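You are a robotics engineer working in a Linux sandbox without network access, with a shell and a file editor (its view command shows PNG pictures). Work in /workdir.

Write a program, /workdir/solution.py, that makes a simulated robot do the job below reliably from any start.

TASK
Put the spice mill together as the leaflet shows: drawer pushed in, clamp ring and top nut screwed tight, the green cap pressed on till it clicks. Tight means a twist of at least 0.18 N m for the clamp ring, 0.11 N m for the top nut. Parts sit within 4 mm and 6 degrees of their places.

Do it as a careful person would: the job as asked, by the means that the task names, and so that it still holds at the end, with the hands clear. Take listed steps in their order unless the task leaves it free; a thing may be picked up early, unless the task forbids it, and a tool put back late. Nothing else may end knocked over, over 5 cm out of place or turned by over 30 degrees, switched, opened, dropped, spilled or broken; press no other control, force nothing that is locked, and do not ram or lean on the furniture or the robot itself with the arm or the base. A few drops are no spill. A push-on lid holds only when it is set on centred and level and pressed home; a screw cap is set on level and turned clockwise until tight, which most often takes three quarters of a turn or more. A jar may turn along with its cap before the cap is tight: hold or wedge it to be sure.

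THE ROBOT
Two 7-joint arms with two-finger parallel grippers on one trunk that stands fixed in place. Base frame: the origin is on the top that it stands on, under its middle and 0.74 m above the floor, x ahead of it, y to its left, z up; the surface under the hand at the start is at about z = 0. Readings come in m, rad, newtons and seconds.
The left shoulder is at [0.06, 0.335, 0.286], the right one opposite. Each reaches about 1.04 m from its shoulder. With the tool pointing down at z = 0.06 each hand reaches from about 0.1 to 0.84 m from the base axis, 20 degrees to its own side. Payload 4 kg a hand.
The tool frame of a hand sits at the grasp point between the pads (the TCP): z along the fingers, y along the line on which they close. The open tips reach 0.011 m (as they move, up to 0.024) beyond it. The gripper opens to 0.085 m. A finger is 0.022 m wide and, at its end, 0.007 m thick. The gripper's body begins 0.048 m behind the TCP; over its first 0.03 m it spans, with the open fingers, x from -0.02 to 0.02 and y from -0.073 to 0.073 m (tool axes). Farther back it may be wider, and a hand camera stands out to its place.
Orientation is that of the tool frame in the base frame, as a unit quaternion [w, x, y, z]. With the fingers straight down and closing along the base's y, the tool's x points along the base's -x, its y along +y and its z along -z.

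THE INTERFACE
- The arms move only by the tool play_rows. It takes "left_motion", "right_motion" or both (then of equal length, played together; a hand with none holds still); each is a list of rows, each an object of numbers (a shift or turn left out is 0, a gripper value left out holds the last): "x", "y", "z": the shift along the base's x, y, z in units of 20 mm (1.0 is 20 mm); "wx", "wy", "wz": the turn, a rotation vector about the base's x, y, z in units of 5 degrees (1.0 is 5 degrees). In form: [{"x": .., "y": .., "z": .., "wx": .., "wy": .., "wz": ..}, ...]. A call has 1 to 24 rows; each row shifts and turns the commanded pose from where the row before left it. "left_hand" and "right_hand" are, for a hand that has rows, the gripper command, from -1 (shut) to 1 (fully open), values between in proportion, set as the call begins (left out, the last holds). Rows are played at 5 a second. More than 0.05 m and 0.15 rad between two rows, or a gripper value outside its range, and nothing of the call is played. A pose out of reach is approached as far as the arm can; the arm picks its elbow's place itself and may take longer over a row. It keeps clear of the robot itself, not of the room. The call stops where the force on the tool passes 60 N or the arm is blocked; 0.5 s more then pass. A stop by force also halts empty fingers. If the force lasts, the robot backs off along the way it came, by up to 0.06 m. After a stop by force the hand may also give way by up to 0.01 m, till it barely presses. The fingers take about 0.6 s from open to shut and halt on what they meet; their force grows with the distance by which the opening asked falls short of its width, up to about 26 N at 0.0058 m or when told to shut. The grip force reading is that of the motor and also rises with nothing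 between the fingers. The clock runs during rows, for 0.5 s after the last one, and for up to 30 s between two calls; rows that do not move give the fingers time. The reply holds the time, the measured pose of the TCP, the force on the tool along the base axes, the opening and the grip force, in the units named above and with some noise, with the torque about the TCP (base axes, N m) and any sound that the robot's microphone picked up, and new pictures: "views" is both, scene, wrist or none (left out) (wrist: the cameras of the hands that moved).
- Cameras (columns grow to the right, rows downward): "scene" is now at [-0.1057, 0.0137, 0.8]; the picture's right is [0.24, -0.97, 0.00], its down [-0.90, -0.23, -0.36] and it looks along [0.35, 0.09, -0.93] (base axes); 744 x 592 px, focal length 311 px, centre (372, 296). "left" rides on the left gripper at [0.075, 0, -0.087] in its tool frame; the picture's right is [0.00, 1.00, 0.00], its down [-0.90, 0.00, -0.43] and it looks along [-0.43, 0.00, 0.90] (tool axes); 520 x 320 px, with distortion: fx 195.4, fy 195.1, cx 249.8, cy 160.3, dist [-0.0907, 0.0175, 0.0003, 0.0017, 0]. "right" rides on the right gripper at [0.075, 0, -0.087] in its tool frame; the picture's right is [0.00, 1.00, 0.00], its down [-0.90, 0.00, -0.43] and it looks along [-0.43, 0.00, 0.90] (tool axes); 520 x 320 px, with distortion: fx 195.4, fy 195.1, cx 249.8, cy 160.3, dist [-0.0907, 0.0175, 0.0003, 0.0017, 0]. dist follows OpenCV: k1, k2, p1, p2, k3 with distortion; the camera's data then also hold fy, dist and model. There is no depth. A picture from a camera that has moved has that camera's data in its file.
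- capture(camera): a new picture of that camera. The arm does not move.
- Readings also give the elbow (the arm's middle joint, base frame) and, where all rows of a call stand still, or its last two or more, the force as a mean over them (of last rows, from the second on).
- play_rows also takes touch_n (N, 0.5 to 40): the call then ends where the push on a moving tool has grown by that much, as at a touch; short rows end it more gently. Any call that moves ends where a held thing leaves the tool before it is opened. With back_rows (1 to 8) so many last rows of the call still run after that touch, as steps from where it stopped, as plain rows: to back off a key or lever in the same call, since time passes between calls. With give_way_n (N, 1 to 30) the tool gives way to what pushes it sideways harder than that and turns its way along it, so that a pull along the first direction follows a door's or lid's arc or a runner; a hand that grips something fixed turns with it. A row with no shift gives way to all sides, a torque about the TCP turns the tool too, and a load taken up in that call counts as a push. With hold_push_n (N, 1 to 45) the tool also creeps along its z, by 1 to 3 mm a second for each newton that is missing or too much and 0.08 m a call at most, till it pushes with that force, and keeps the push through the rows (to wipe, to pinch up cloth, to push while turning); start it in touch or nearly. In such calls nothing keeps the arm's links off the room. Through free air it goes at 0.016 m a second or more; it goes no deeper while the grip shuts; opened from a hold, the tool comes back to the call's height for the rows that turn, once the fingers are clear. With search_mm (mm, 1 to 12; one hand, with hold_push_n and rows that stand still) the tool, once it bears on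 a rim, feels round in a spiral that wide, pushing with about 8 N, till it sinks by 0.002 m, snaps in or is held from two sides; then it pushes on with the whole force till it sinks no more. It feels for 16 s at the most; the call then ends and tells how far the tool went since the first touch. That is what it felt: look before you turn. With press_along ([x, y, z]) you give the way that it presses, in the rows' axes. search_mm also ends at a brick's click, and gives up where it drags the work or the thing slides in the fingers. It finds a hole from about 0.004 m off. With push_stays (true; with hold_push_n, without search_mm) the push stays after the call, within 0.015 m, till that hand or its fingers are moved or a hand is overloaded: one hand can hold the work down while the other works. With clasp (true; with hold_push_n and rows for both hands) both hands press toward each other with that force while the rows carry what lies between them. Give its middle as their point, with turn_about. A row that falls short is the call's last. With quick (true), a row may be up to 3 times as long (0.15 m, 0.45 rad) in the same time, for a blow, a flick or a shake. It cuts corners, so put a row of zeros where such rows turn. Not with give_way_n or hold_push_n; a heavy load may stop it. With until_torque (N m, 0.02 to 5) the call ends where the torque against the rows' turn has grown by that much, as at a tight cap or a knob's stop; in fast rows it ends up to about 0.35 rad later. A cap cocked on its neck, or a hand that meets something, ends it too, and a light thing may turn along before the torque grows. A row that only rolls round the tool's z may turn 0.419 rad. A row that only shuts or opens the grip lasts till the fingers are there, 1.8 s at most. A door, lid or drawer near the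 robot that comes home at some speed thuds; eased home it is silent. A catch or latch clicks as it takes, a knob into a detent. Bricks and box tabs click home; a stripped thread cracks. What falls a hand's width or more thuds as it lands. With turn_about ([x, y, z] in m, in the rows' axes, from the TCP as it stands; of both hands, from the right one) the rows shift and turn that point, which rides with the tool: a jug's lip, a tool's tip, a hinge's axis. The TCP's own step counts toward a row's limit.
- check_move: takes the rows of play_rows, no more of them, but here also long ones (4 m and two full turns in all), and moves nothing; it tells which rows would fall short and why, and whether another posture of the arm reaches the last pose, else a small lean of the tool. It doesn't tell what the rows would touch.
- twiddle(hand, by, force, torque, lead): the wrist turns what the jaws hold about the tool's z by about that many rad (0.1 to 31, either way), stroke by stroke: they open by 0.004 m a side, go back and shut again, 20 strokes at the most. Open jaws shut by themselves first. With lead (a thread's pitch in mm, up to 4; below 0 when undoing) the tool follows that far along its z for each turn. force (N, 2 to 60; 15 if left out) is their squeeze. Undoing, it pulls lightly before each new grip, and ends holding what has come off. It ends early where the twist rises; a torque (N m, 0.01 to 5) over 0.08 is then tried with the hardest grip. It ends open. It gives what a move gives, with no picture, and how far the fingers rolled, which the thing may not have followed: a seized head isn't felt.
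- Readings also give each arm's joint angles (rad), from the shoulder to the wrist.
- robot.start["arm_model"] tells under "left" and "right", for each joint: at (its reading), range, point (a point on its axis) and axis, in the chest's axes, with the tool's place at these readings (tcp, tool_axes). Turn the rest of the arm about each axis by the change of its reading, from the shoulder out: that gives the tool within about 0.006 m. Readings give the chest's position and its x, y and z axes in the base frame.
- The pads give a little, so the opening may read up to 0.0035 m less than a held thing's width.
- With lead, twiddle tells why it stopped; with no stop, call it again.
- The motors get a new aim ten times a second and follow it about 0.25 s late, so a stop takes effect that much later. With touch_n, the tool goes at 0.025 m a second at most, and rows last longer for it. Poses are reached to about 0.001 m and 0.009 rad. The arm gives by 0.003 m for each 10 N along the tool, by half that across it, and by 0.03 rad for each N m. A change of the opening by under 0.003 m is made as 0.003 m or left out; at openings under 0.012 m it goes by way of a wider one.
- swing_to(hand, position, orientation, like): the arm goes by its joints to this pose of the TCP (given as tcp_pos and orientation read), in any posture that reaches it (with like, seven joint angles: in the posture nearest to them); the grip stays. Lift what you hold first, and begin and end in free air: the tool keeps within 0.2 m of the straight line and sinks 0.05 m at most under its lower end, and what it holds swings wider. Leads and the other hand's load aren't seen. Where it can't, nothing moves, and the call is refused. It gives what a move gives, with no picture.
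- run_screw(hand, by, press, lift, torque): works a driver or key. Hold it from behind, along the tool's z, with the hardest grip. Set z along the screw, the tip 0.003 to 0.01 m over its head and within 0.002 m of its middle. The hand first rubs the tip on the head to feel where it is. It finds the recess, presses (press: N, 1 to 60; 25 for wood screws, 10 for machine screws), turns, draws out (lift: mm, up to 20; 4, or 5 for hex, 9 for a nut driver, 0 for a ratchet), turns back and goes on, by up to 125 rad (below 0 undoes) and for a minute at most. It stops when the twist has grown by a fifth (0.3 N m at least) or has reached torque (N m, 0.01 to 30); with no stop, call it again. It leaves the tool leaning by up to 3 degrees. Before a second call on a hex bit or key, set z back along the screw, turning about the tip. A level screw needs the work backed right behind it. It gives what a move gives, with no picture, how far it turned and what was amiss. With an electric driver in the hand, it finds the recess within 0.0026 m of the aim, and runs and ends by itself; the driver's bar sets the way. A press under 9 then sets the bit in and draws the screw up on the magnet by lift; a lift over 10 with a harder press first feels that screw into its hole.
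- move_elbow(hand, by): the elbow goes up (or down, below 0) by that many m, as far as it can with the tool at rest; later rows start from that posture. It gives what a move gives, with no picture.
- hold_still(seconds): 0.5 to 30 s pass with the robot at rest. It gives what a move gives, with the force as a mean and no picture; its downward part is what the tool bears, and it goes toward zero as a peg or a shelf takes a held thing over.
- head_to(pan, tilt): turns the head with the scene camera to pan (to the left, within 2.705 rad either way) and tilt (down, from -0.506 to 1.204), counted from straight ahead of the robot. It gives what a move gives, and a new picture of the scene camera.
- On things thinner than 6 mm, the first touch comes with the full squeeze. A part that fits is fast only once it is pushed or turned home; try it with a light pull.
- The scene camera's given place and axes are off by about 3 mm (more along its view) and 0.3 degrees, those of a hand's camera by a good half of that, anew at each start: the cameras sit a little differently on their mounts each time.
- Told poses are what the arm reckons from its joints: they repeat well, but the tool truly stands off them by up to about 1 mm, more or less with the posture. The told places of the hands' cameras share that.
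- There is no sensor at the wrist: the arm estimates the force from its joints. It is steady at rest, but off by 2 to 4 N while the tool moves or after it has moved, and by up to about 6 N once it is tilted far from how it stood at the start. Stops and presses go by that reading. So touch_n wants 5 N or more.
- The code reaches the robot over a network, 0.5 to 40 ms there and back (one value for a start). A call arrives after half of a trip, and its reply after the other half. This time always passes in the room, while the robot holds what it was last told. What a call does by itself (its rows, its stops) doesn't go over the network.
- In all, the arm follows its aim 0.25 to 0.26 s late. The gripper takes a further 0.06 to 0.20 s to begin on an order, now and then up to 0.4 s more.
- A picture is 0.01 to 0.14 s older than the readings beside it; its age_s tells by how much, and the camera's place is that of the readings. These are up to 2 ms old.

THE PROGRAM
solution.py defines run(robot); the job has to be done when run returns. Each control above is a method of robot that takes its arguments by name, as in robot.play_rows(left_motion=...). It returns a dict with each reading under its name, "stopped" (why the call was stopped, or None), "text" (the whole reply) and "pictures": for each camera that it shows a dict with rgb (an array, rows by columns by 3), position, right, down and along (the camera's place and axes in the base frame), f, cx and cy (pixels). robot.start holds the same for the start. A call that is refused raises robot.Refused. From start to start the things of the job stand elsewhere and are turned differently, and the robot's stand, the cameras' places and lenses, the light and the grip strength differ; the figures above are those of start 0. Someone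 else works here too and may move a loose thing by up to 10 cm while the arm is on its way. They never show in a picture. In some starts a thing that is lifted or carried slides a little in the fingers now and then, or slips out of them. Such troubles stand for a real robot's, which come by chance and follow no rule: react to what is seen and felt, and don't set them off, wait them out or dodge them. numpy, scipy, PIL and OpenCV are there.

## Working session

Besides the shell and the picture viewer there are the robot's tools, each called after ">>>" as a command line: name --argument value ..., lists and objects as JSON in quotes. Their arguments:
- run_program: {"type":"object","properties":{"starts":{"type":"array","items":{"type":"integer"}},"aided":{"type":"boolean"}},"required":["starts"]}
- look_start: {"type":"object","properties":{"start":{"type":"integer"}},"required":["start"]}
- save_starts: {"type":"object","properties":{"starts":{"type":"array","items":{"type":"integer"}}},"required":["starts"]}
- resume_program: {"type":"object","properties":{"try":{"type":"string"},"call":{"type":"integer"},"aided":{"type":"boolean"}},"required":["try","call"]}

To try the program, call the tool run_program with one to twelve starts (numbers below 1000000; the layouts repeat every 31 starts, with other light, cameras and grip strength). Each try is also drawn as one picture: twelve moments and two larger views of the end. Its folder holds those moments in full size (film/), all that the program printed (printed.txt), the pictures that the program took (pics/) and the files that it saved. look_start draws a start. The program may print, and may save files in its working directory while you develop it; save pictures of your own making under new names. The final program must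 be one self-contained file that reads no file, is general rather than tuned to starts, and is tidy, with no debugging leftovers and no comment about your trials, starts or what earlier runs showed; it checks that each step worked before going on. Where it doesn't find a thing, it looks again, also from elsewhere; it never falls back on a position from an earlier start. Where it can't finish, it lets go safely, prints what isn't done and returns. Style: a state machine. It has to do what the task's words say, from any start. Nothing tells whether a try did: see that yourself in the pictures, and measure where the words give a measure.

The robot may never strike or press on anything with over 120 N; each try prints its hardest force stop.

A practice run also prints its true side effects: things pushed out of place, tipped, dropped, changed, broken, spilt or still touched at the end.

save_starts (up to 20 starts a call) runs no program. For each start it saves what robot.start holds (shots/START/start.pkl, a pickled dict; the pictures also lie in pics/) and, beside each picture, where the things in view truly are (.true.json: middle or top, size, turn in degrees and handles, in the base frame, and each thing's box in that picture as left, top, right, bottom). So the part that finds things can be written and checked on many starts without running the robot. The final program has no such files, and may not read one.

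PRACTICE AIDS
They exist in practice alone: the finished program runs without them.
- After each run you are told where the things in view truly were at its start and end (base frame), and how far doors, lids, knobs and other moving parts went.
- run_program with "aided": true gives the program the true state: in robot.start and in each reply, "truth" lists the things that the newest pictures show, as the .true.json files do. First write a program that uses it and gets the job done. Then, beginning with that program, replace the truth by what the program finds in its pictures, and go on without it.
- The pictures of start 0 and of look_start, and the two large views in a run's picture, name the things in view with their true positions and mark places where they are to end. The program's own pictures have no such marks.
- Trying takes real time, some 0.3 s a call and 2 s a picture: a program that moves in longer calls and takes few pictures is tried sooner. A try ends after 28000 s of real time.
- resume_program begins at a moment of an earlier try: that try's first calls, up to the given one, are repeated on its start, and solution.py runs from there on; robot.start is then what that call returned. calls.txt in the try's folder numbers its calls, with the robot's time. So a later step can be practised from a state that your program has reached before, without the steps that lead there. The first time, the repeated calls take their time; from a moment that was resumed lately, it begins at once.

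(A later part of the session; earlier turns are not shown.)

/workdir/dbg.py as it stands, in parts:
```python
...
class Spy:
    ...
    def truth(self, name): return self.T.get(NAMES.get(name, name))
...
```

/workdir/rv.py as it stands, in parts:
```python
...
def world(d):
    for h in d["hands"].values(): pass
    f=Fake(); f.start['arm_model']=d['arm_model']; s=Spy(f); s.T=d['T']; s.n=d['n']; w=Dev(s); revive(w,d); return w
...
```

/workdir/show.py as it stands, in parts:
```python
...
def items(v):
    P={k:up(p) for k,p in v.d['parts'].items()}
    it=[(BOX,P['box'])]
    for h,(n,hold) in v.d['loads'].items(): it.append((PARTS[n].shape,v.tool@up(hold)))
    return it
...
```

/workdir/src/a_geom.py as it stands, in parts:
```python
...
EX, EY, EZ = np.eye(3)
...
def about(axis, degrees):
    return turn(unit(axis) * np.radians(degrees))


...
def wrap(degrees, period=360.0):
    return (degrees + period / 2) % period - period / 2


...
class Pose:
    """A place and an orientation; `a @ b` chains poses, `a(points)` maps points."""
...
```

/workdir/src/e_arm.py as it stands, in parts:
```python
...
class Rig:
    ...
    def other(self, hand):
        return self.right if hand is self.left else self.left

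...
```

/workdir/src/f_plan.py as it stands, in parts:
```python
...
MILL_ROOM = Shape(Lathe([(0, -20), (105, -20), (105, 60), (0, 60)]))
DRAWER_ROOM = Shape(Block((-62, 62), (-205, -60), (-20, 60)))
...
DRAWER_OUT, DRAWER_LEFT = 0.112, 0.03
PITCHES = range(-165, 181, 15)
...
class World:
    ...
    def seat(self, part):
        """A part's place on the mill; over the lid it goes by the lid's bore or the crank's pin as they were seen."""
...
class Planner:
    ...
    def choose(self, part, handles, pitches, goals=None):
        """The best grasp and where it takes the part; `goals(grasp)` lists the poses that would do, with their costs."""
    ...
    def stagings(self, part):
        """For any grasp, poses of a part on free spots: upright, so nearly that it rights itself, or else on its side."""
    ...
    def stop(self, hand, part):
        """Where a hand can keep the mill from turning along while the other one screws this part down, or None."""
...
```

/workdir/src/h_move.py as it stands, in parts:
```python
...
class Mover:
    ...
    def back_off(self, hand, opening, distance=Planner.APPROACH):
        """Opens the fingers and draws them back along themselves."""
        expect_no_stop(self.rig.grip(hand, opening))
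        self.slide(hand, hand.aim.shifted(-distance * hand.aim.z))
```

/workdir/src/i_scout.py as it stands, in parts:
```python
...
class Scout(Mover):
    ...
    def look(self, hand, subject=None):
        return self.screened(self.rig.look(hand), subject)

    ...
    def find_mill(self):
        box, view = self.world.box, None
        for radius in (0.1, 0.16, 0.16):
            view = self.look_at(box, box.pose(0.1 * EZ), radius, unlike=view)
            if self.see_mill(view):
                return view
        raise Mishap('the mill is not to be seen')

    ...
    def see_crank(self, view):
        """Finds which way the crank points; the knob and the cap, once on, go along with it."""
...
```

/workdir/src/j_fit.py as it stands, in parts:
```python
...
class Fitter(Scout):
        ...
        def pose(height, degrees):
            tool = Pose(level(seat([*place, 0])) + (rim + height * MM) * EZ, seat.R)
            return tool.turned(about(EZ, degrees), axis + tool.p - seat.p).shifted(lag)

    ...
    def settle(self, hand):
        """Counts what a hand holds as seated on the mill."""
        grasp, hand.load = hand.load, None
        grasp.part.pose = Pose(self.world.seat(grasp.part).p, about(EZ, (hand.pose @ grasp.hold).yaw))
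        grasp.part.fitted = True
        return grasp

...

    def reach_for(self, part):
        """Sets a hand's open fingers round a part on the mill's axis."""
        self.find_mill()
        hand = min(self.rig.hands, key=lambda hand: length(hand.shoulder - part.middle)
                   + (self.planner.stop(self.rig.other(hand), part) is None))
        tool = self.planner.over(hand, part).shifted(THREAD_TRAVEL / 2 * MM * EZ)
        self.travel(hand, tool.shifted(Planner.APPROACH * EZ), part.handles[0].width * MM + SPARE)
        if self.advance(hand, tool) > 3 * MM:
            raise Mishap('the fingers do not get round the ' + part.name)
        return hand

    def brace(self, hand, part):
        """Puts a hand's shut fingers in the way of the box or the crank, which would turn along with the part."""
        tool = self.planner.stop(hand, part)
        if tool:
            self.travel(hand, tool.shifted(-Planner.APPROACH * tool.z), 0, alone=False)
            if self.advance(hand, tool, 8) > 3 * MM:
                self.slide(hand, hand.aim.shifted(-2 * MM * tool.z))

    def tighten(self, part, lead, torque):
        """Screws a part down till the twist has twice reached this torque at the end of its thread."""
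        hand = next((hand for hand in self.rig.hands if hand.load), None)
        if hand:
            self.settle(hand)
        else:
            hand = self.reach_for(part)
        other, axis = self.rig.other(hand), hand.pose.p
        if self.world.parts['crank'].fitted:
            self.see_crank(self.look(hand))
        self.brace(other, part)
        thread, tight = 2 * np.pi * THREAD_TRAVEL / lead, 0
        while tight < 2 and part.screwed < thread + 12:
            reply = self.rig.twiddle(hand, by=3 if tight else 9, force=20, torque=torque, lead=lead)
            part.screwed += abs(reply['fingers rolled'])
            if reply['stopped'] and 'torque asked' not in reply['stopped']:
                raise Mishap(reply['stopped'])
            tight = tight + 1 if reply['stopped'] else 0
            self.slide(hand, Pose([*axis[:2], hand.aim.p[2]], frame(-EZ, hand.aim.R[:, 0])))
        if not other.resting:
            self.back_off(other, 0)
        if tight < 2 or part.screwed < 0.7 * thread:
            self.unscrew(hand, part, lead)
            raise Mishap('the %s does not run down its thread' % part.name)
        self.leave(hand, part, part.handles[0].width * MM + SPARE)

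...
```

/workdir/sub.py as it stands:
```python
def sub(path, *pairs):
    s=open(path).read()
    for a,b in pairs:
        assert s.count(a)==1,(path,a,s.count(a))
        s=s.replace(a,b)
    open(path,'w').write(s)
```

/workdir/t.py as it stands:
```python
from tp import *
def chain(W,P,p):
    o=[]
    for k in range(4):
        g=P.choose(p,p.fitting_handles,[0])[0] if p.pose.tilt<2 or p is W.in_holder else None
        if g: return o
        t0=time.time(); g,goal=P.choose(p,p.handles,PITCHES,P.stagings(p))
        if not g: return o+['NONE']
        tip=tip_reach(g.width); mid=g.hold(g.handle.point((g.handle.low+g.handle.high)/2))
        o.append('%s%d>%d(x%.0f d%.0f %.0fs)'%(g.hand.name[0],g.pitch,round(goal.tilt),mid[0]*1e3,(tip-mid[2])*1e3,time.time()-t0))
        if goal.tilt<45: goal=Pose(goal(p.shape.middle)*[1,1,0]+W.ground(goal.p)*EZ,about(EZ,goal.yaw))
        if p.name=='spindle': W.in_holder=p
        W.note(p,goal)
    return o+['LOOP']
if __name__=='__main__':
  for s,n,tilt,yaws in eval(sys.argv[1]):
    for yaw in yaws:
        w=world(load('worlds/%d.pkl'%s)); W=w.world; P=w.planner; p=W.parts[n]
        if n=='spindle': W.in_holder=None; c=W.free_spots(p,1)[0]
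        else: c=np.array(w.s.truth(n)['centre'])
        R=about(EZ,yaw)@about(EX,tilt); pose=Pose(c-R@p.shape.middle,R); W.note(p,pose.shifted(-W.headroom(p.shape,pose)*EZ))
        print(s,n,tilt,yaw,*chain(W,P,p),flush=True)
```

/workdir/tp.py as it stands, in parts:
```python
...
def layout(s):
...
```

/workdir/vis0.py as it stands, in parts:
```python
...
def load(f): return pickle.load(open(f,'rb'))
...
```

View /workdir/pics/a.png

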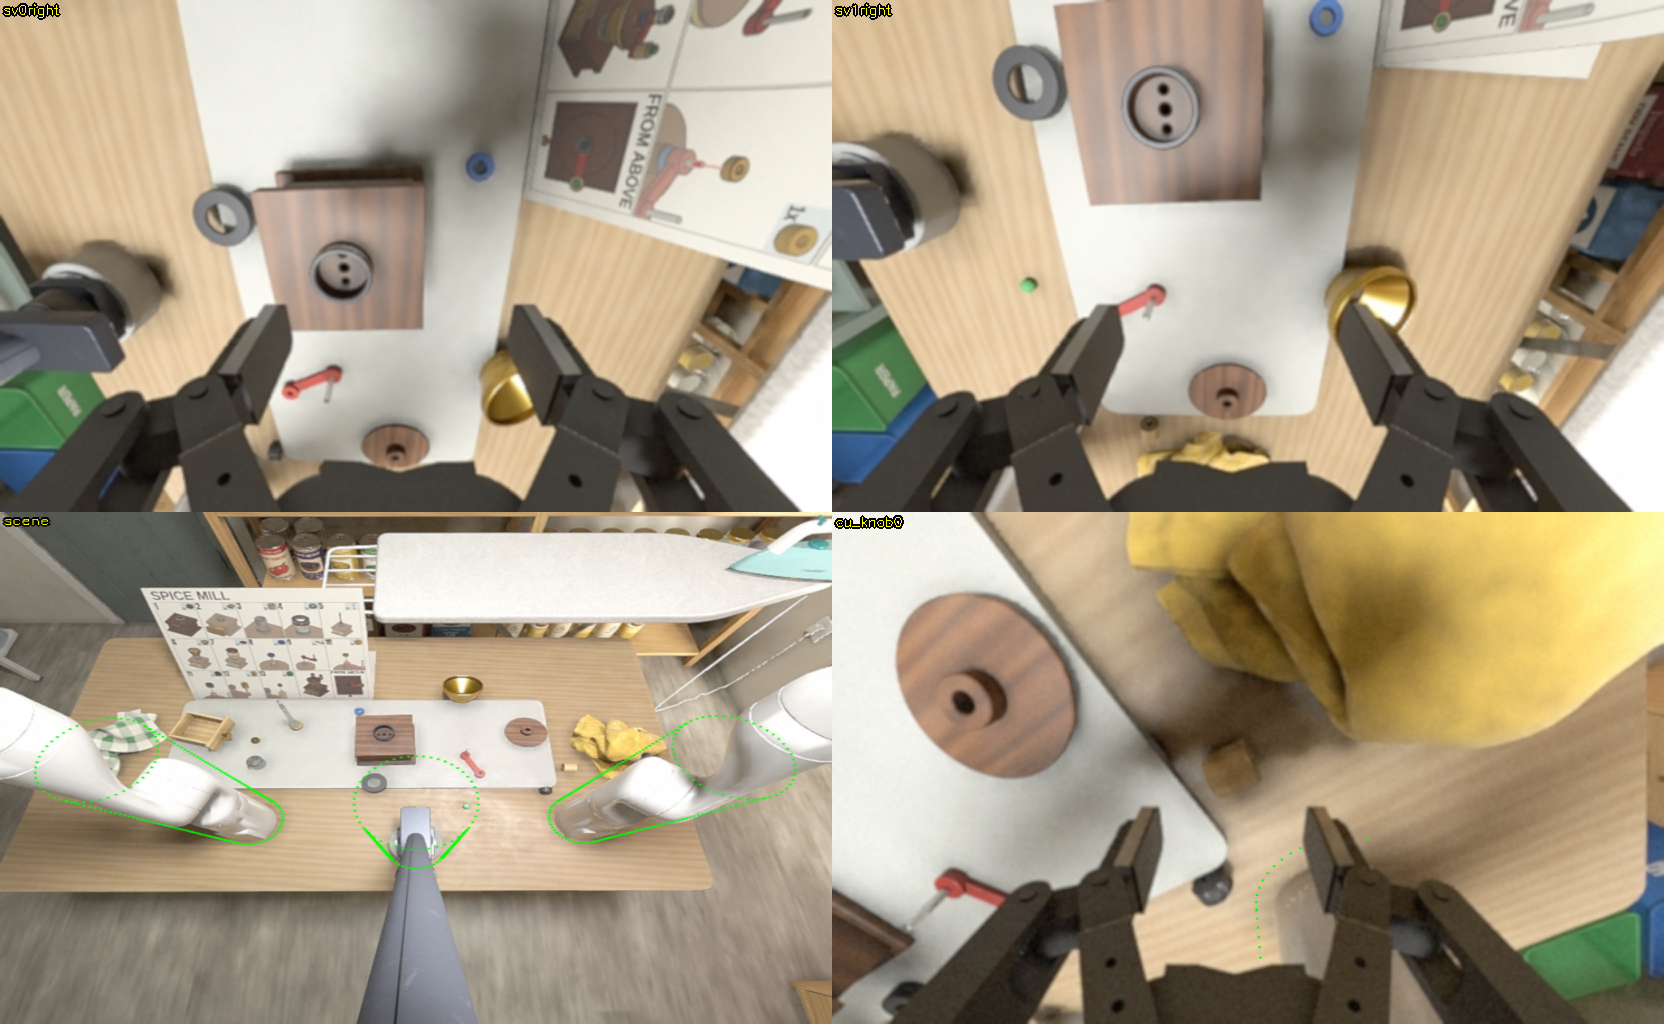

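```bash
cd /workdir && cat > tp2.py <<'E'
from t import *
def plan(w,s):
    W=w.world; P=w.planner; o=[]; t0=time.time()
    for h in w.rig.hands: h.pose=h.aim=h.rest
    t=w.s.truth('box'); W.box.pose=W.box.pose@Pose(R=about(EZ,90*round(wrap(t['yaw']-W.box.pose.yaw)/90)))
    site,bl=P.site(); W.reserved=[(MILL_ROOM,site),(DRAWER_ROOM,site)]
    for p in bl:
        g,goal=P.choose(p,p.handles,PITCHES,P.stagings(p)); o.append('clear %s %s'%(p.name,g and g.pitch))
        if g: p.pose=goal
    if site is not W.box.pose:
        g,goal=P.choose(W.box,W.box.handles,PITCHES,lambda g:[(0,site)]); o.append('box %s'%(g and g.pitch)); W.box.pose=site
    W.box.fitted=True
    for n,p in list(W.parts.items())[1:]:
        if p.pose is None: o.append(n+' ?'); p.pose=W.seat(p); p.fitted=True; continue
        c=chain(W,P,p)
        if c: o.append(n[:6]+':'+' '.join(c))
        g=P.choose(p,p.fitting_handles,[0],(lambda g:[(0,W.seat(p)@Pose([0,-DRAWER_OUT,0]))]) if n=='drawer' else None)[0]
        if not g: o.append(n+' NOFIT')
        p.pose=W.seat(p); p.fitted=True
        if n=='drawer': W.reserved=W.reserved[:1]
        if n=='spindle': W.in_holder=None
        if n in('clamp ring','top nut') and g:
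            st=[P.stop(h,p) is not None for h in (w.rig.other(g.hand),g.hand)]
            if not all(st): o.append('NOBRACE %s %s %s'%(n,g.hand.name,st))
    print(s,np.round(site.p*1e3),round(site.yaw),', '.join(o),'%.0fs'%(time.time()-t0),flush=True)
for s in eval(sys.argv[1]): plan(world(load('worlds/%d.pkl'%s)) if os.path.exists('worlds/%d.pkl'%s) else layout(s),s)
E
time ./both tp2.py "[0,1,2,3,35,5,6,7]" "[8,40,10,11,43,13,45,15]"
```

```text
0 [268. 148.  12.] -15 box 0, hopper:r0>0(x0 d4 11s), crank:l0>0(x0 d12 2s), knob:r-15>0(x-0 d12 2s), cap:l-120>105(x-5 d3 6s) l90>30(x-5 d4 2s) 30s
1 [ 289. -108.   12.] -60 box 0, crank:r-45>0(x-0 d11 2s), top nu:r-30>0(x6 d5 2s) 12s
2 [320.   4.  12.] -75 box 0, hopper:r0>0(x0 d4 15s), lock c:l-15>0(x5 d2 3s), top nu:l-30>0(x6 d5 1s), knob:r45>0(x2 d8 1s) 30s
3 [310.  40.  12.] -90 box 0, drawer:l0>0(x0 d11 0s), burr r:l-15>0(x-0 d11 3s), hopper:r0>0(x0 d4 11s) 22s
35 [310.   9.  12.] -90 box 0, drawer:l0>0(x0 d11 0s), clamp :l-45>0(x5 d5 5s), crank:l0>0(x0 d12 3s) 16s
5 [312.  32.  12.] 165 box 0, burr r:l-30>0(x1 d10 3s), hopper:l0>0(x0 d4 10s), top nu:l15>0(x-6 d6 1s), knob:r-60>15(x-2 d2 1s) 24s
6 [290. 130.  12.] -75 box 0, burr r:l-15>0(x-0 d11 3s), hopper:r0>0(x0 d4 12s), lock c:l-30>0(x8 d2 4s) 26s
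7 [309.  91.  12.] -90 box 0, drawer:l0>0(x0 d11 0s), burr r:l-15>0(x-0 d11 2s), crank:r0>0(x0 d5 2s), lock c:l-30>0(x8 d2 1s) 13s
8 [320.  10.  12.] -90 box 0, drawer:l-15>0(x-0 d12 0s), NOBRACE clamp ring right [False, True], knob:l-15>0(x-0 d12 3s) 12s
40 [331.  42.  12.] -75 box 0, burr r:l-15>0(x-0 d11 3s), clamp :l-15>0(x7 d7 4s), crank:r-30>0(x-0 d12 3s) 17s
10 [310.  10.  12.] -90 box 0 8s
11 [330. 110.  12.] 15 box 0, hopper:r0>0(x0 d4 11s), lock c:l-30>0(x8 d2 3s) 22s
43 [218. -79.  12.] -165 box 0, crank:r-30>0(x-0 d12 2s), top nu:r-15>0(x7 d4 2s), cap:l15>0(x-8 d4 1s) 13s
13 [307.  31.  12.] 165 clear lid 0, box 0, burr r:l-45>0(x1 d9 2s), hopper:l0>0(x0 d4 13s) 26s
45 [330.   1.  12.] -135 box 0, drawer:l-15>0(x-0 d12 0s), crank:r-45>0(x-0 d11 2s), top nu:r-15>0(x6 d6 3s) 13s
15 [320.  60.  12.] -75 box 0, hopper:r0>0(x0 d4 10s), crank:r-30>0(x-0 d12 2s), lock c:l-15>0(x5 d2 4s) 24s
real	2m53.280s
user	5m5.392s
sys	0m1.088s
```

```bash
cd /workdir && python3 - <<'E'
from sub import sub
sub('src/j_fit.py',
('''        hand = next((hand for hand in self.rig.hands if hand.load), None)
        if hand:
            self.settle(hand)
        else:
            hand = self.reach_for(part)
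        other, axis = self.rig.other(hand), hand.pose.p
        if self.world.parts['crank'].fitted:
            self.see_crank(self.look(hand))
        self.brace(other, part)
''','''        hand = self.screwing_hand(part)
        other, axis = self.rig.other(hand), hand.pose.p
        self.brace(other, part)
'''),
('''    def reach_for(self, part):
        """Sets a hand's open fingers round a part on the mill's axis."""
        self.find_mill()
        hand = min(''','''    def screwing_hand(self, part):
        """The hand that is round a part on the mill's axis: the one that brought it, if the other can brace the mill."""
        cranked = self.world.parts['crank'].fitted
        for hand in self.rig.hands:
            if hand.load:
                opening = self.settle(hand).opening
                if cranked:
                    self.see_crank(self.look(hand))
                if self.planner.stop(self.rig.other(hand), part):
                    return hand
                self.back_off(hand, opening)
        view = self.find_mill()
        if cranked:
            self.see_crank(view)
        hand = min('''))
E
sed -n '/def screwing_hand/,/def brace/p' src/j_fit.py; ./mk dev ""
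```

```text
    def screwing_hand(self, part):
        """The hand that is round a part on the mill's axis: the one that brought it, if the other can brace the mill."""
        cranked = self.world.parts['crank'].fitted
        for hand in self.rig.hands:
            if hand.load:
                opening = self.settle(hand).opening
                if cranked:
                    self.see_crank(self.look(hand))
                if self.planner.stop(self.rig.other(hand), part):
                    return hand
                self.back_off(hand, opening)
        view = self.find_mill()
        if cranked:
            self.see_crank(view)
        hand = min(self.rig.hands, key=lambda hand: length(hand.shoulder - part.middle)
                   + (self.planner.stop(self.rig.other(hand), part) is None))
        tool = self.planner.over(hand, part).shifted(THREAD_TRAVEL / 2 * MM * EZ)
        self.travel(hand, tool.shifted(Planner.APPROACH * EZ), part.handles[0].width * MM + SPARE)
        if self.advance(hand, tool) > 3 * MM:
            raise Mishap('the fingers do not get round the ' + part.name)
        return hand

    def brace(self, hand, part):
```

>>> run_program --starts '[62,70]' --aided true

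```text
start 62: the program ran to its end; ended at 2067 s after 916 calls; force stops 1, the hardest at 74 N; side effects: none; picture: runs/033_start62/film.png
truly, at the start (base frame, m): spice mill box middle [0.162, 0.051, 0.049], turned -30.0 degrees; mill drawer middle [0.386, 0.407, 0.032], turned 101.0 degrees; burr ring middle [0.27, 0.29, 0.023], turned -90.0 degrees; mill spindle middle [0.39, 0.22, 0.078], turned -90.0 degrees; mill hopper middle [0.495, -0.066, 0.031], turned -64.0 degrees; hopper lid middle [0.365, -0.298, 0.024], turned -90.0 degrees; thrust washer middle [0.373, 0.276, 0.016], turned -100.0 degrees; mill crank middle [0.167, -0.216, 0.023], turned -114.0 degrees; lock collar middle [0.322, 0.277, 0.016], turned -84.0 degrees; crank knob middle [0.277, -0.343, 0.025], turned 23.0 degrees; clamp ring middle [0.341, 0.036, 0.02], turned -147.0 degrees; top nut middle [0.293, -0.131, 0.021], turned -63.0 degrees; knob cap middle [0.167, -0.113, 0.007], turned 119.0 degrees; spice mill leaflet middle [0.58, 0.26, 0.133], turned -90.0 degrees; white work board middle [0.34, 0.07, 0.012], turned -90.0 degrees
truly, at the end (base frame, m): spice mill box middle [0.275, 0.146, 0.053], turned -59.0 degrees; mill drawer middle [0.258, 0.136, 0.042], turned -59.0 degrees; mill hopper middle [0.274, 0.147, 0.121], turned 57.0 degrees; hopper lid middle [0.275, 0.146, 0.15], turned -125.0 degrees; thrust washer middle [0.275, 0.146, 0.166], turned -79.0 degrees; mill crank middle [0.291, 0.117, 0.193], turned -62.0 degrees; lock collar middle [0.275, 0.146, 0.187], turned -131.0 degrees; crank knob middle [0.305, 0.091, 0.195], turned 136.0 degrees; clamp ring middle [0.275, 0.146, 0.096], turned 169.0 degrees; top nut middle [0.276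, 0.145, 0.199], turned -11.0 degrees; knob cap middle [0.305, 0.09, 0.215], turned 42.0 degrees; checked towel middle [0.325, 0.62, 0.024], its own corners [[0.222, 0.707, 0.005], [0.299, 0.627, 0.001], [0.443, 0.628, 0.001], [0.359, 0.512, 0.002]], 16% lying open; yellow t-shirt middle [0.31, -0.497, 0.032], its own corners (two of the hem, then the upper outer ends) [[0.315, -0.576, 0.001], [0.306, -0.504, 0.001], [0.409, -0.448, 0.001], [0.234, -0.552, 0.001]], the middle of its top edge [0.333, -0.413, 0.005], 20% lying open
Mishap (put the lock collar on): it found no way there; nothing moved
Mishap (press the cap on): the cap does not go on
Mishap (press the cap on): the cap does not go on
Mishap (press the cap on): the cap does not click
Mishap (press the cap on): the cap does not click
Mishap (recover): stopped in row 5 (right hand): the force on the tool passed its limit at 74 N (the readings are from after the stop); the commanded pose is now the measured one
DONE []

start 70: the program ran to its end; ended at 1292 s after 472 calls; force stops 0; side effects: none; picture: runs/033_start70/film.png
truly, at the start (base frame, m): spice mill box middle [0.188, 0.053, 0.053], turned -16.0 degrees; mill drawer middle [0.212, 0.419, 0.032], turned -7.0 degrees; burr ring middle [0.182, 0.309, 0.023], turned -149.0 degrees; mill spindle middle [0.34, 0.22, 0.078], turned -90.0 degrees; mill hopper middle [0.401, -0.156, 0.035], turned -104.0 degrees; hopper lid middle [0.315, -0.298, 0.024], turned -90.0 degrees; thrust washer middle [0.337, 0.145, 0.016], turned 175.0 degrees; mill crank middle [0.226, -0.129, 0.035], turned -113.0 degrees; lock collar middle [0.263, 0.276, 0.016], turned 76.0 degrees; crank knob middle [0.152, -0.269, 0.025], turned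 31.0 degrees; clamp ring middle [0.16, 0.204, 0.02], turned -15.0 degrees; top nut middle [0.269, -0.205, 0.021], turned -15.0 degrees; knob cap middle [0.054, -0.135, 0.007], turned 86.0 degrees; spice mill leaflet middle [0.53, 0.26, 0.133], turned -90.0 degrees; white work board middle [0.29, 0.07, 0.012], turned -90.0 degrees
truly, at the end (base frame, m): spice mill box middle [0.318, 0.016, 0.053], turned -100.0 degrees; mill drawer middle [0.298, 0.021, 0.042], turned -100.0 degrees; mill hopper middle [0.319, 0.015, 0.121], turned 0.0 degrees; hopper lid middle [0.318, 0.014, 0.15], turned -120.0 degrees; thrust washer middle [0.318, 0.013, 0.166], turned 85.0 degrees; mill crank middle [0.313, -0.019, 0.193], turned -99.0 degrees; crank knob middle [0.308, -0.049, 0.194], turned 5.0 degrees; clamp ring middle [0.318, 0.016, 0.096], turned -158.0 degrees; top nut middle [0.318, 0.012, 0.199], turned 41.0 degrees; knob cap middle [0.308, -0.049, 0.214], turned 61.0 degrees; checked towel middle [0.275, 0.62, 0.024], its own corners [[0.172, 0.707, 0.005], [0.249, 0.627, 0.001], [0.393, 0.628, 0.001], [0.309, 0.512, 0.002]], 16% lying open; yellow t-shirt middle [0.26, -0.497, 0.032], its own corners (two of the hem, then the upper outer ends) [[0.265, -0.576, 0.001], [0.256, -0.504, 0.001], [0.359, -0.448, 0.001], [0.184, -0.552, 0.001]], the middle of its top edge [0.283, -0.413, 0.005], 20% lying open
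Mishap (stand the box ready): stopped in row 3 (right hand): the held thing left the tool; the commanded pose is now the measured one
DONE []
```

```bash
cd /workdir && cat runs/033_start70/log.txt | cut -c1-220
```

```text
STATE SURVEY call 0 t 0.0 real 0
     box at [187  53  53] tilt 0/0 err [-1. -0. -0.] yaw 89.7
     drawer at [211 418  32] tilt 0/0 err [-0.7 -0.5 -0. ] yaw 0.0
     burr ring at [182 308  23] tilt 0/0 err [ 0.2 -0.6 -0. ]
     clamp ring at [160 204  20] tilt 0/0 err [-0.2 -0.5 -0. ]
     spindle at [339 220  77] tilt 0/0 err [-1.  -0.1 -0.5]
     hopper at [ 400 -154   35] tilt 0/0 err [-1.4  1.7 -0. ]
     lid at [ 314 -296   24] tilt 0/0 err [-1.3  2.  -0.1]
     thrust washer at [336 145  16] tilt 0/0 err [-0.7  0.1 -0. ]
     crank at [ 225 -128   35] tilt 0/0 err [-1.5  1.1 -0.2] yaw -0.3
     lock collar at [263 276  16] tilt 0/0 err [-0.4 -0.4 -0. ]
     top nut at [ 268 -204   20] tilt 0/0 err [-1.   1.5 -0.5]
     knob at [ 151 -267   25] tilt 0/0 err [-1.2  1.7  0. ]
     cap at [  53 -134    7] tilt 0/0 err [-1.3  1.1 -0.5]
STATE BOX call 29 t 56.2 real 112
  #35 t100 inspect box at [191  52  53] tilt 0/0 err [ 2.5 -1.  -0. ] yaw 89.5 q 0.30(t0) 0.22(t0) 0.42(t0)
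  #40 t111 front at [191  52  53] tilt 0/0 err [ 2.5 -1.  -0. ] yaw -0.5
  #44 t120 close_on box right pitch 0 open 59 now 44.7 True
  #45 said: stopped in row 3 (right hand): the held thing left the tool; the commanded pose is now the measured one
  RAISE stopped in row 3 (right hand): the held thing left the tool; the commanded pose is now the measured one
MISHAP in BOX call 45
STATE RECOVER call 45 t 122.1 real 193
     box at [190  49  53] tilt 0/0 err [-0.4 -0.7 -0. ] yaw 90.3
     drawer at [211 419  32] tilt 0/0 err [-0.9 -0.  -0. ] yaw -0.1
     burr ring at [182 308  23] tilt 0/0 err [-0.3 -0.7 -0.1]
     clamp ring at [159 203  20] tilt 0/0 err [-0.6 -0.9 -0. ]
     spindle at [339 219  77] tilt 0/0 err [-0.6 -0.7 -0.5]
     hopper at [ 400 -154   35] tilt 0/0 err [-1.1  1.5 -0.1]
     lid at [ 314 -296   24] tilt 0/0 err [-1.3  2.2 -0. ]
     thrust washer at [337 144  16] tilt 0/0 err [-0.2 -0.8  0. ]
     crank at [ 225 -127   35] tilt 0/0 err [-1.5  1.8 -0.2] yaw 0.0
     lock collar at [263 275  16] tilt 0/0 err [-0.2 -0.7 -0. ]
     top nut at [ 268 -203   21] tilt 0/0 err [-1.1  1.6 -0.5]
     knob at [ 151 -267   25] tilt 0/0 err [-1.3  1.7 -0. ]
     cap at [  52 -134    7] tilt 0/0 err [-1.5  1.3 -0.5]
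STATE BOX call 69 t 164.2 real 288
  #75 t208 inspect box at [193  50  53] tilt 0/0 err [ 3.  -0.3 -0. ] yaw 90.3 q 0.29(t0) 0.22(t0) 0.41(t0)
  #80 t222 front at [193  50  53] tilt 0/0 err [ 3.  -0.3 -0. ] yaw 0.3
  #84 t232 close_on box right pitch 0 open 59 now 44.7 True
  #90 t243 set_down box [319.  10.  53.] tilt 0
  #99 t269 calib left [ 0.8 -1.2 -0. ] at [318  11  53] tilt 0/0 err [ 0.9 -0.3 -0. ] yaw 0.7
  #108 t295 calib right [-2.3  0.1 -0.5] at [317  10  53] tilt 0/0 err [-0.2 -0.6 -0. ] yaw 0.4
STATE DRAWER call 108 t 295.0 real 449
  #114 t314 inspect drawer at [212 418  32] tilt 0/0 err [ 0.3 -0.7  0. ] yaw 0.2 q 0.35(t0) 0.36(t0)
  #118 t328 close_on drawer left pitch -15 open 19 now 4.8 True
  #123 t337 set_down drawer [330. 390.  32.] tilt 0
  #128 t349 inspect drawer at [330 389  32] tilt 0/0 err [1.8 0.4 0. ] yaw 0.1 q 0.38(t0) 0.34(t0)
  #131 t362 close_on drawer left pitch 0 open 20 now 6.9 True
  #132 t363 hold drawer True seen [-1.2] change [-0.6  0.2  0. ] [-0.3 -0.   0. ] ['0.57/406'] at [330 390  32] tilt 0/0 err [0.7 0.8 0. ] yaw 0.1
  #135 t369 mill True ['0.75/252'] moved [1.3 1.6] at [318  12  53] tilt 0/0 err [ 1.1  1.  -0. ] yaw 0.7
  #135 t369 slide drawer kept [-0.4  0.1 -0.1] [-0.3 -0.  -0.2] ['0.62/405'] at [184  12 111] tilt 0/0 err [ 1.1 -1.   0.3] yaw 0.3
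  #137 t371 mill True ['0.71/170'] moved [0.1 0.1] at [318  12  53] tilt 0/0 err [ 1.2  1.  -0. ] yaw 0.8
  #137 t371 slide drawer kept [-0.4  0.1 -0.2] [-0.5 -0.  -0.3] ['0.62/407'] at [186  13  44] tilt 0/0 err [ 0.7 -1.4  0.4] yaw 0.3
  #140 t377 mill True ['0.71/226'] moved [ 0.  -0.2] at [318  12  53] tilt 0/0 err [1.2 0.8 0. ] yaw 0.8
STATE PUSH_DRAWER call 142 t 379.6 real 583
  #145 t383 mill True ['0.77/323'] moved [-0.2 -0.4] at [318  11  53] tilt 0/0 err [ 1.   0.5 -0. ] yaw 0.7
  #145 t383 seated drawer True ['0.64/249'] at [267  13  42] tilt 0/0 err [ 0.4 -0.1 -0.1] yaw 0.3
  #154 t395 mill True ['0.78/322'] moved [-0.1  0. ] at [318  11  53] tilt 0/0 err [ 0.9  0.5 -0.1] yaw 0.8
  #154 t395 seated drawer True ['0.60/141'] at [299  13  42] tilt 0/0 err [ 2.  -0.4  0.1] yaw 0.8
STATE BURR_RING call 154 t 395.1 real 608
  #160 t415 inspect burr ring at [183 309  23] tilt 0/0 err [ 0.9 -0.4  0. ] q 0.33(t0) 0.34(t0)
  #164 t424 close_on burr ring right pitch 0 open 50 now 34.8 True
  #165 t425 hold burr ring True seen [-0.7] change [-0.3  0.   0. ] [-0.  0. -0.] ['0.53/132'] at [182 308  23] tilt 0/0 err [ 0.3 -1.3 -0. ]
  #168 t430 mill True ['0.68/210'] moved [-1.1 -1. ] at [317  10  53] tilt 0/0 err [-0.2 -0.6 -0.1] yaw 0.4
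  #168 t430 slide burr ring change [-0.   0.   3.6] [-0.  0.  0.] ['0.52/136'] at [301 -20 133] tilt 0/1 err [-0.5  0.3  0.8]
  #173 t438 peck True at 8.7 x 2 [0.7 0.1]
  #175 t441 mill True ['0.62/236'] moved [ 0.1 -0. ] at [317  10  53] tilt 0/0 err [-0.1 -0.6 -0.1] yaw 0.6
  #175 t441 feel_in True [ 0.3  0.  -3.7] F [ 1.3  4.3 -0.3]
  #180 t446 mill True ['0.69/213'] moved [-0.2 -0.1] at [317  10  53] tilt 0/0 err [-0.3 -0.7 -0.1] yaw 0.4
  #180 t446 seated burr ring True ['0.62/114'] at [317  11  89] tilt 0/0 err [ 0.1 -0.4 -0.1]
STATE CLAMP_RING call 180 t 446.4 real 690
  #184 t453 inspect clamp ring at [160 203  20] tilt 0/0 err [ 0.3 -1.   0. ] q 0.36(t0) 0.30(t0)
  #187 t461 close_on clamp ring right pitch 0 open 68 now 53.7 True
  #188 t461 hold clamp ring True seen [-0.8] change [-0.2 -0.   0. ] [-0.  0.  0.] ['0.43/269'] at [160 204  20] tilt 0/0 err [ 0.4 -1.1  0. ]
  #191 t467 mill True ['0.71/188'] moved [-0.  0.] at [317  10  53] tilt 0/0 err [-0.3 -0.7 -0.1] yaw 0.4
  #191 t467 slide clamp ring kept [-0.   0.   0.5] [-0.  0.  0.] ['0.51/264'] at [299 -18 137] tilt 0/0 err [-0.6 -1.4 -0.3]
  #194 t472 feel_in True [-0.2  0.2 -0.1] F [ 0.8 -1.2 -0.7]
STATE TIGHTEN_CLAMP_RING call 194 t 472.1 real 741
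  #199 t478 mill True ['0.64/203'] moved [0.3 0.2] at [317  11  53] tilt 0/0 err [-0.  -0.5 -0.1] yaw 0.5
  #205 t503 brace right [88.1 48.  63.1] [-0.3  0.7 -0.6] F [0.4 2.  2.2]
  #206 said: fingers rolled: 9.006 | strokes: 4
  #208 said: fingers rolled: 9.006 | strokes: 4
  #210 said: fingers rolled: 1.1 | strokes: 3 | stopped: the twist at the wrist rose to the torque asked for
  #212 said: fingers rolled: 0.0 | strokes: 2 | stopped: the twist at the wrist rose to the torque asked for
  #221 t632 mill True ['0.93/126'] moved [1.4 4.3] at [318  15  53] tilt 0/0 err [ 0.3 -1.2 -0. ] yaw 0.1
  #221 t632 seated clamp ring True ['0.72/149'] at [318  15  96] tilt 0/0 err [ 0.2 -1.  -0. ]
STATE SPINDLE call 221 t 632.5 real 1137
  #225 t637 inspect spindle at [340 219  77] tilt 0/0 err [ 0.1 -0.7 -0.5] q 0.39(t0) 0.38(t0)
  #229 t644 close_on spindle left pitch 0 open 25 now 10.8 True
  #230 t645 hold spindle True seen [-0.7] change [-0.3  0.2  0. ] [ 0. -0.  0.] ['0.48/171'] at [341 219  77] tilt 0/0 err [ 0.8 -1.  -0.5]
  #233 t650 mill True ['0.86/118'] moved [ 0.2 -0.1] at [319  15  53] tilt 0/0 err [ 0.5 -1.3  0. ] yaw 0.0
  #233 t650 slide spindle kept [-0.   0.1  1.4] [0. 0. 0.] ['0.58/173'] at [294  38 197] tilt 0/0 err [ 0.1 -0.8  3.4]
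  #237 t658 feel_in True [1.1 0.4 3.2] F [-2.4 -0.1 -0.7]
  #242 t663 mill True ['0.85/126'] moved [ 0.2 -0. ] at [319  15  53] tilt 0/0 err [ 0.7 -1.3  0. ] yaw 0.1
  #242 t663 seated spindle True ['0.65/141'] at [319  15 132] tilt 0/0 err [ 1.1  0.1 -0.5]
STATE HOPPER call 242 t 663.1 real 1203
  #246 t668 inspect hopper at [ 402 -157   35] tilt 0/0 err [ 0.6 -0.8 -0. ] q 0.31(t0) 0.40(t0)
  #251 t683 close_on hopper right pitch 0 open 17 now 3.9 True
  #252 t683 hold hopper True seen [0.5] change [0.1 0.1 0. ] [-0.5  0.   0. ] ['0.38/357'] at [ 401 -157   35] tilt 0/0 err [-0.7  0.8  0. ]
  #255 t689 mill True ['0.69/213'] moved [-1.5 -0.2] at [317  15  53] tilt 0/0 err [-0.8 -1.5  0. ] yaw -0.1
  #255 t689 slide hopper change [0.1 1.3 1.9] [-1.9 -0.5 -0. ] ['0.72/356'] at [294 -11 254] tilt 2/2 err [-0.7 -1.4 -1. ]
  #261 t709 feel_in True [-0.8 -0.4 -0.9] F [ 1.1  0.7 -2.1]
  #266 t713 mill True ['0.66/191'] moved [-0.4 -0.2] at [317  14  53] tilt 0/0 err [-1.2 -1.7  0. ] yaw -0.1
  #266 t713 seated hopper True ['0.49/362'] at [316  14 121] tilt 0/0 err [-0.7 -1.1  0. ]
STATE LID call 266 t 713.7 real 1282
  #270 t719 inspect lid at [ 314 -298   24] tilt 0/0 err [-1.1 -0.3  0. ] q 0.35(t0) 0.40(t0)
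  #273 t725 close_on lid right pitch 0 open 42 now 27.9 True
  #274 t726 hold lid True seen [-0.1] change [-0.  0. -0.] [-0. -0.  0.] ['0.56/217'] at [ 314 -298   24] tilt 0/0 err [-0.8 -0.4 -0.1]
  #277 t730 mill True ['0.79/80'] moved [0.4 0.3] at [317  15  53] tilt 0/0 err [-0.8 -1.4 -0. ] yaw -0.2
  #277 t730 slide lid kept [-0.   0.   0.3] [ 0. -0. -0.] ['0.67/217'] at [299 -16 240] tilt 0/0 err [-0.8 -1.  -1. ]
  #281 t743 feel_in True [ 0.5  0.2 -0.4] F [1.1 1.1 0. ]
  #286 t747 mill True ['0.81/85'] moved [0.3 0.2] at [317  15  53] tilt 0/0 err [-0.5 -1.1 -0. ] yaw -0.2
  #286 t747 seated lid True ['0.59/172'] at [318  15 150] tilt 0/0 err [-0.2 -1.  -0.1]
STATE THRUST_WASHER call 286 t 747.6 real 1339
  #288 t752 inspect thrust washer at [337 143  16] tilt 0/0 err [-0.2 -1.7 -0. ] q 0.41(t0)
  #293 t768 close_on thrust washer left pitch 0 open 38 now 23.7 True
  #294 t769 hold thrust washer True seen [-0.1] change [-0. -0.  0.] [-0.  0.  0.] ['0.66/66'] at [337 143  16] tilt 0/1 err [-0.1 -0.8 -1. ]
  #297 t775 mill True ['0.87/83'] moved [0.9 0.1] at [318  15  53] tilt 0/0 err [ 0.3 -1.1 -0. ] yaw 0.1
  #297 t775 seated lid True ['0.68/169'] at [318  15 150] tilt 0/0 err [ 0.  -1.1 -0.1]
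  #297 t775 slide thrust washer kept [-0.   0.1 -0. ] [-0.  0. -0.] ['0.69/67'] at [294  40 232] tilt 0/1 err [-0.9  0.6 -1.1]
  #301 t784 feel_in True [ 0.6 -0.6 -0.5] F [-0.1 -0.9  0.9]
  #306 t789 mill True ['0.87/86'] moved [-0.1 -0.6] at [318  14  53] tilt 0/0 err [ 0.2 -1.6  0. ] yaw 0.1
  #306 t789 seated thrust washer True ['0.49/59'] at [318  14 166] tilt 0/0 err [-0.2 -0.5 -0. ]
STATE CRANK call 306 t 789.2 real 1409
  #310 t794 inspect crank at [ 226 -129   35] tilt 0/0 err [ 0.3 -0.3 -0.2] yaw 0.4 q 0.36(t0) 0.33(t0)
  #313 t802 close_on crank left pitch 0 open 36 now 22.5 True
  #314 t803 hold crank True seen [-2.4] change [-1.4  0.2  0. ] [-0.   0.   0.6] ['0.63/277'] at [ 227 -128   35] tilt 0/0 err [ 1.2  0.7 -0.1] yaw -0.2
  #317 t808 mill True ['0.84/81'] moved [0.4 0.4] at [319  15  53] tilt 0/0 err [ 0.6 -1.2 -0. ] yaw 0.2
  #317 t808 seated lid True ['0.70/117'] at [319  14 150] tilt 0/0 err [ 0.9 -0.8 -0.1]
  #317 t808 slide crank kept [ 0.2  0.4 -0.8] [ 0.1 -0.4  0.1] ['0.67/299'] at [316  17 250] tilt 0/0 err [-0.2  0.6 -0.6] yaw -0.2
  #321 t815 peck True at 27.2 x 1 [-0.2 -0.9]
  #322 t820 feel_in True [-0.2 -0.6  0.9] F [-1.4 -0.7 -0.8]
  #327 t824 mill True ['0.83/106'] moved [0.3 0.3] at [319  15  53] tilt 0/0 err [ 0.9 -0.9  0. ] yaw 0.0
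  #327 t824 seated crank True ['0.71/234'] at [349   7 193] tilt 0/3 err [-1.8  0.1  0.7] yaw -0.3
STATE LOCK_COLLAR call 327 t 824.7 real 1477
  #329 t829 inspect lock collar at [265 277  16] tilt 0/0 err [1.6 1.1 0. ] q 0.42(t0)
  #334 t846 close_on lock collar right pitch 0 open 34 now 19.2 True
  #335 t847 hold lock collar True seen [-2.6] change [-1.6  0.   0. ] [ 0.  0. -0.] ['0.62/44'] at [265 276  16] tilt 0/1 err [ 0.5 -0.4  0. ]
  #338 t853 mill True ['0.76/77'] moved [-1.6 -0.3] at [317  15  53] tilt 0/0 err [-0.7 -1.2 -0. ] yaw -0.2
  #338 t853 seated lid True ['0.57/138'] at [318  14 150] tilt 0/0 err [ 0.2 -0.7 -0.1]
  #338 t853 seated crank True ['0.57/233'] at [349   7 193] tilt 0/3 err [-2.1 -0.1  0.7] yaw 0.1
  #338 t853 slide lock collar kept [-0.  -0.  -1.6] [-0. -0. -0.] ['0.58/44'] at [302 -15 234] tilt 0/1 err [ 0.1 -0.3  0.1]
  #341 t859 feel_in True [ 0.8 -0.4  0.1] F [2.3 1.9 1.7]
  #346 t864 mill True ['0.80/87'] moved [-0.2 -0.1] at [317  15  53] tilt 0/0 err [-0.9 -1.4 -0. ] yaw -0.2
  #346 t864 seated lock collar True ['0.43/47'] at [319  15 187] tilt 0/3 err [-0.1  0.5 -0. ]
STATE TOP_NUT call 346 t 864.8 real 1542
  #350 t870 inspect top nut at [ 268 -206   21] tilt 0/0 err [-0.7 -0.7 -0.5] q 0.38(t0) 0.34(t0)
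  #356 t890 close_on top nut left pitch 0 open 42 now 27.9 True
  #357 t891 hold top nut True seen [-0.1] change [-0. -0. -0.] [0. 0. 0.] ['0.39/76'] at [ 268 -205   21] tilt 0/1 err [-0.9 -1.  -0.5]
  #361 t900 mill True ['0.88/78'] moved [1.3 0.2] at [318  15  53] tilt 0/0 err [ 0.4 -1.2 -0. ] yaw 0.1
  #361 t900 seated lid True ['0.72/131'] at [319  14 150] tilt 0/0 err [ 0.7 -0.6 -0.1]
  #361 t900 seated crank True ['0.57/199'] at [349   8 193] tilt 0/3 err [-2.3  0.7  0.7] yaw -0.3
  #361 t900 slide top nut kept [-0.   0.1 -0.6] [0. 0. 0.] ['0.43/108'] at [293  39 241] tilt 0/0 err [ 1.3 -1.1 -0.1]
  #364 t906 feel_in True [ 0.5 -0.3 -0.8] F [-0.2 -0.8  0.7]
STATE TIGHTEN_TOP_NUT call 364 t 906.4 real 1609
  #365 t907 seated crank True ['0.51/290'] at [348   8 193] tilt 0/3 err [-0.5 -0.1  0.7] yaw -0.5
  #368 t921 brace right [ 61.8  43.2 168.5] [-0.4  0.9 -0.3] F [2.5 1.6 3.6]
  #369 said: fingers rolled: 9.006 | strokes: 4
  #371 said: fingers rolled: 9.006 | strokes: 4
  #373 said: fingers rolled: 9.006 | strokes: 5
  #375 said: fingers rolled: 9.006 | strokes: 5
  #377 said: fingers rolled: 1.606 | strokes: 3 | stopped: the twist at the wrist rose to the torque asked for
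  #379 said: fingers rolled: 0.035 | strokes: 2 | stopped: the twist at the wrist rose to the torque asked for
  #388 t1142 mill True ['0.84/86'] moved [ 0.2 -0.1] at [319  15  53] tilt 0/0 err [ 0.6 -1.2  0. ] yaw 0.1
  #388 t1142 seated top nut True ['0.52/79'] at [320  15 200] tilt 0/1 err [-0.2 -0.2  0.5]
STATE KNOB call 388 t 1142.8 real 2505
  #392 t1150 inspect knob at [ 153 -270   25] tilt 0/0 err [ 0.5 -0.8  0. ] q 0.39(t0) 0.42(t0)
  #395 t1161 close_on knob left pitch -15 open 40 now 25.2 True
  #400 t1169 set_down knob [ 289. -190.   25.] tilt 0
  #404 t1174 inspect knob at [ 287 -190   25] tilt 0/0 err [ 0.4 -0.7  0.1] q 0.39(t0) 0.37(t0)
  #408 t1185 close_on knob left pitch 0 open 40 now 25.2 True
  #409 t1186 hold knob True seen [-1.4] change [-0.8  0.1  0. ] [-0.  0. -0.] ['0.61/54'] at [ 288 -189   25] tilt 0/0 err [ 1.1 -0.3  0.3]
  #412 t1190 mill True ['0.78/137'] moved [ 0.1 -0.9] at [319  14  53] tilt 0/0 err [ 0.7 -2.1  0. ] yaw 0.0
  #412 t1190 seated lid True ['0.68/153'] at [320  15 150] tilt 0/0 err [ 0.6 -1.3 -0. ]
  #412 t1190 seated crank True ['0.70/172'] at [342  -7 193] tilt 0/1 err [-0.5 -0.2 -0.2] yaw 1.1
  #412 t1190 slide knob kept [-0.   0.1  0.6] [-0. -0.  0.] ['0.76/54'] at [403  25 260] tilt 0/0 err [ 0.9 -0.2  0.3]
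  #414 t1192 mill True ['0.73/181'] moved [-0.3 -0.1] at [318  14  53] tilt 0/0 err [ 0.3 -2.2  0. ] yaw -0.0
  #414 t1192 seated lid True ['0.68/163'] at [320  15 150] tilt 0/0 err [ 0.6 -1.4  0. ]
  #414 t1192 seated crank True ['0.62/193'] at [343  -6 193] tilt 0/1 err [ 0.9  0.6 -0.2] yaw -0.3
  #414 t1192 slide knob kept [0.  0.1 0.6] [ 0. -0.  0.] ['0.76/54'] at [389  -4 260] tilt 0/0 err [ 0.5  0.3 -0.1]
  #418 t1202 feel_in True [ 0.2 -0.7  0.6] F [-1.   0.2  1.1]
  #423 t1207 mill True ['0.71/182'] moved [-0.2  0. ] at [318  14  53] tilt 0/0 err [ 0.1 -2.1  0.1] yaw -0.0
  #423 t1207 seated knob True ['0.68/66'] at [366 -30 194] tilt 0/2 err [ 1.  -1.   0.1]
STATE CAP call 423 t 1207.6 real 2619
  #425 t1211 inspect cap at [  54 -136    7] tilt 0/0 err [ 0.4 -0.9 -0.5] q 0.66(t0)
  #429 t1217 close_on cap left pitch 0 open 30 now 15.9 True
  #430 t1217 hold cap True seen [0.2] change [0.1 0.  0. ] [ 0. -0.  0.] ['0.50/42'] at [  54 -136    7] tilt 0/0 err [ 1.3 -1.  -0.4]
  #433 t1223 mill True ['0.82/184'] moved [-0.   0.1] at [318  14  53] tilt 0/0 err [ 0.  -2.   0.1] yaw 0.0
  #433 t1223 seated lid True ['0.74/156'] at [320  14 150] tilt 0/0 err [-0.3 -1.3  0.1]
  #433 t1223 seated crank True ['0.54/199'] at [343  -9 193] tilt 0/2 err [ 0.2 -1.1 -0.2] yaw 1.6
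  #433 t1223 slide cap kept [-0.   0.1  0.4] [ 0. -0. -0.] ['0.65/42'] at [395 -11 254] tilt 0/0 err [1.  0.4 0.3]
  #436 t1229 feel_in True [ 0.1 -1.1 -0.7] F [-0.6  0.9  0.9]
  #437 said: heard: snap | stopped in row 14 (left hand): the force on the tool changed by as much as was asked; the commanded pose now lies on the row's line, as far along as the tool got
  #442 t1237 mill True ['0.80/190'] moved [-0.2 -0.1] at [318  14  53] tilt 0/0 err [-0.2 -2.1  0.1] yaw -0.1
  #442 t1237 seated cap True ['0.70/44'] at [365 -30 215] tilt 0/1 err [ 0.2 -0.2  0.6]
STATE TURN_CRANK call 442 t 1237.1 real 2680
  #444 t1239 mill True ['0.90/90'] moved [0.2 0.6] at [318  14  53] tilt 0/0 err [ 0.  -1.5  0.1] yaw 0.1
  #444 t1239 seated crank True ['0.61/132'] at [343  -8 193] tilt 0/1 err [ 0.3 -0.2 -0.1] yaw 0.4
  #453 t1261 mill True ['0.65/126'] moved [-0.8  0.5] at [317  15  53] tilt 0/0 err [-0.8 -1.   0.1] yaw -0.1
  #453 t1261 seated crank True ['0.60/129'] at [312 -19 193] tilt 0/2 err [-1.4 -0.1 -0.1] yaw 0.6
  #461 t1271 mill True ['0.65/128'] moved [0.1 0.3] at [317  15  53] tilt 0/0 err [-0.7 -0.7  0.1] yaw -0.0
  #461 t1271 seated crank True ['0.60/132'] at [311 -19 193] tilt 0/2 err [-1.7  0.  -0.1] yaw 1.4
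  #469 t1282 mill True ['0.67/129'] moved [-0.  -0.5] at [317  15  53] tilt 0/0 err [-0.7 -1.2  0.2] yaw -0.1
  #469 t1282 seated crank True ['0.59/131'] at [311 -19 193] tilt 0/2 err [-1.6 -0.1 -0.1] yaw 0.9
STATE CHECK call 469 t 1282.4 real 2766
  #471 t1286 mill True ['0.71/220'] moved [ 1.  -0.1] at [318  15  53] tilt 0/0 err [ 0.3 -1.4  0.1] yaw -0.2
  #471 t1286 seated drawer True ['0.44/139'] at [300  19  42] tilt 0/0 err [ 1.9 -1.9  0.2] yaw -0.2
END DONE [] t 1291.7 real 2777
```

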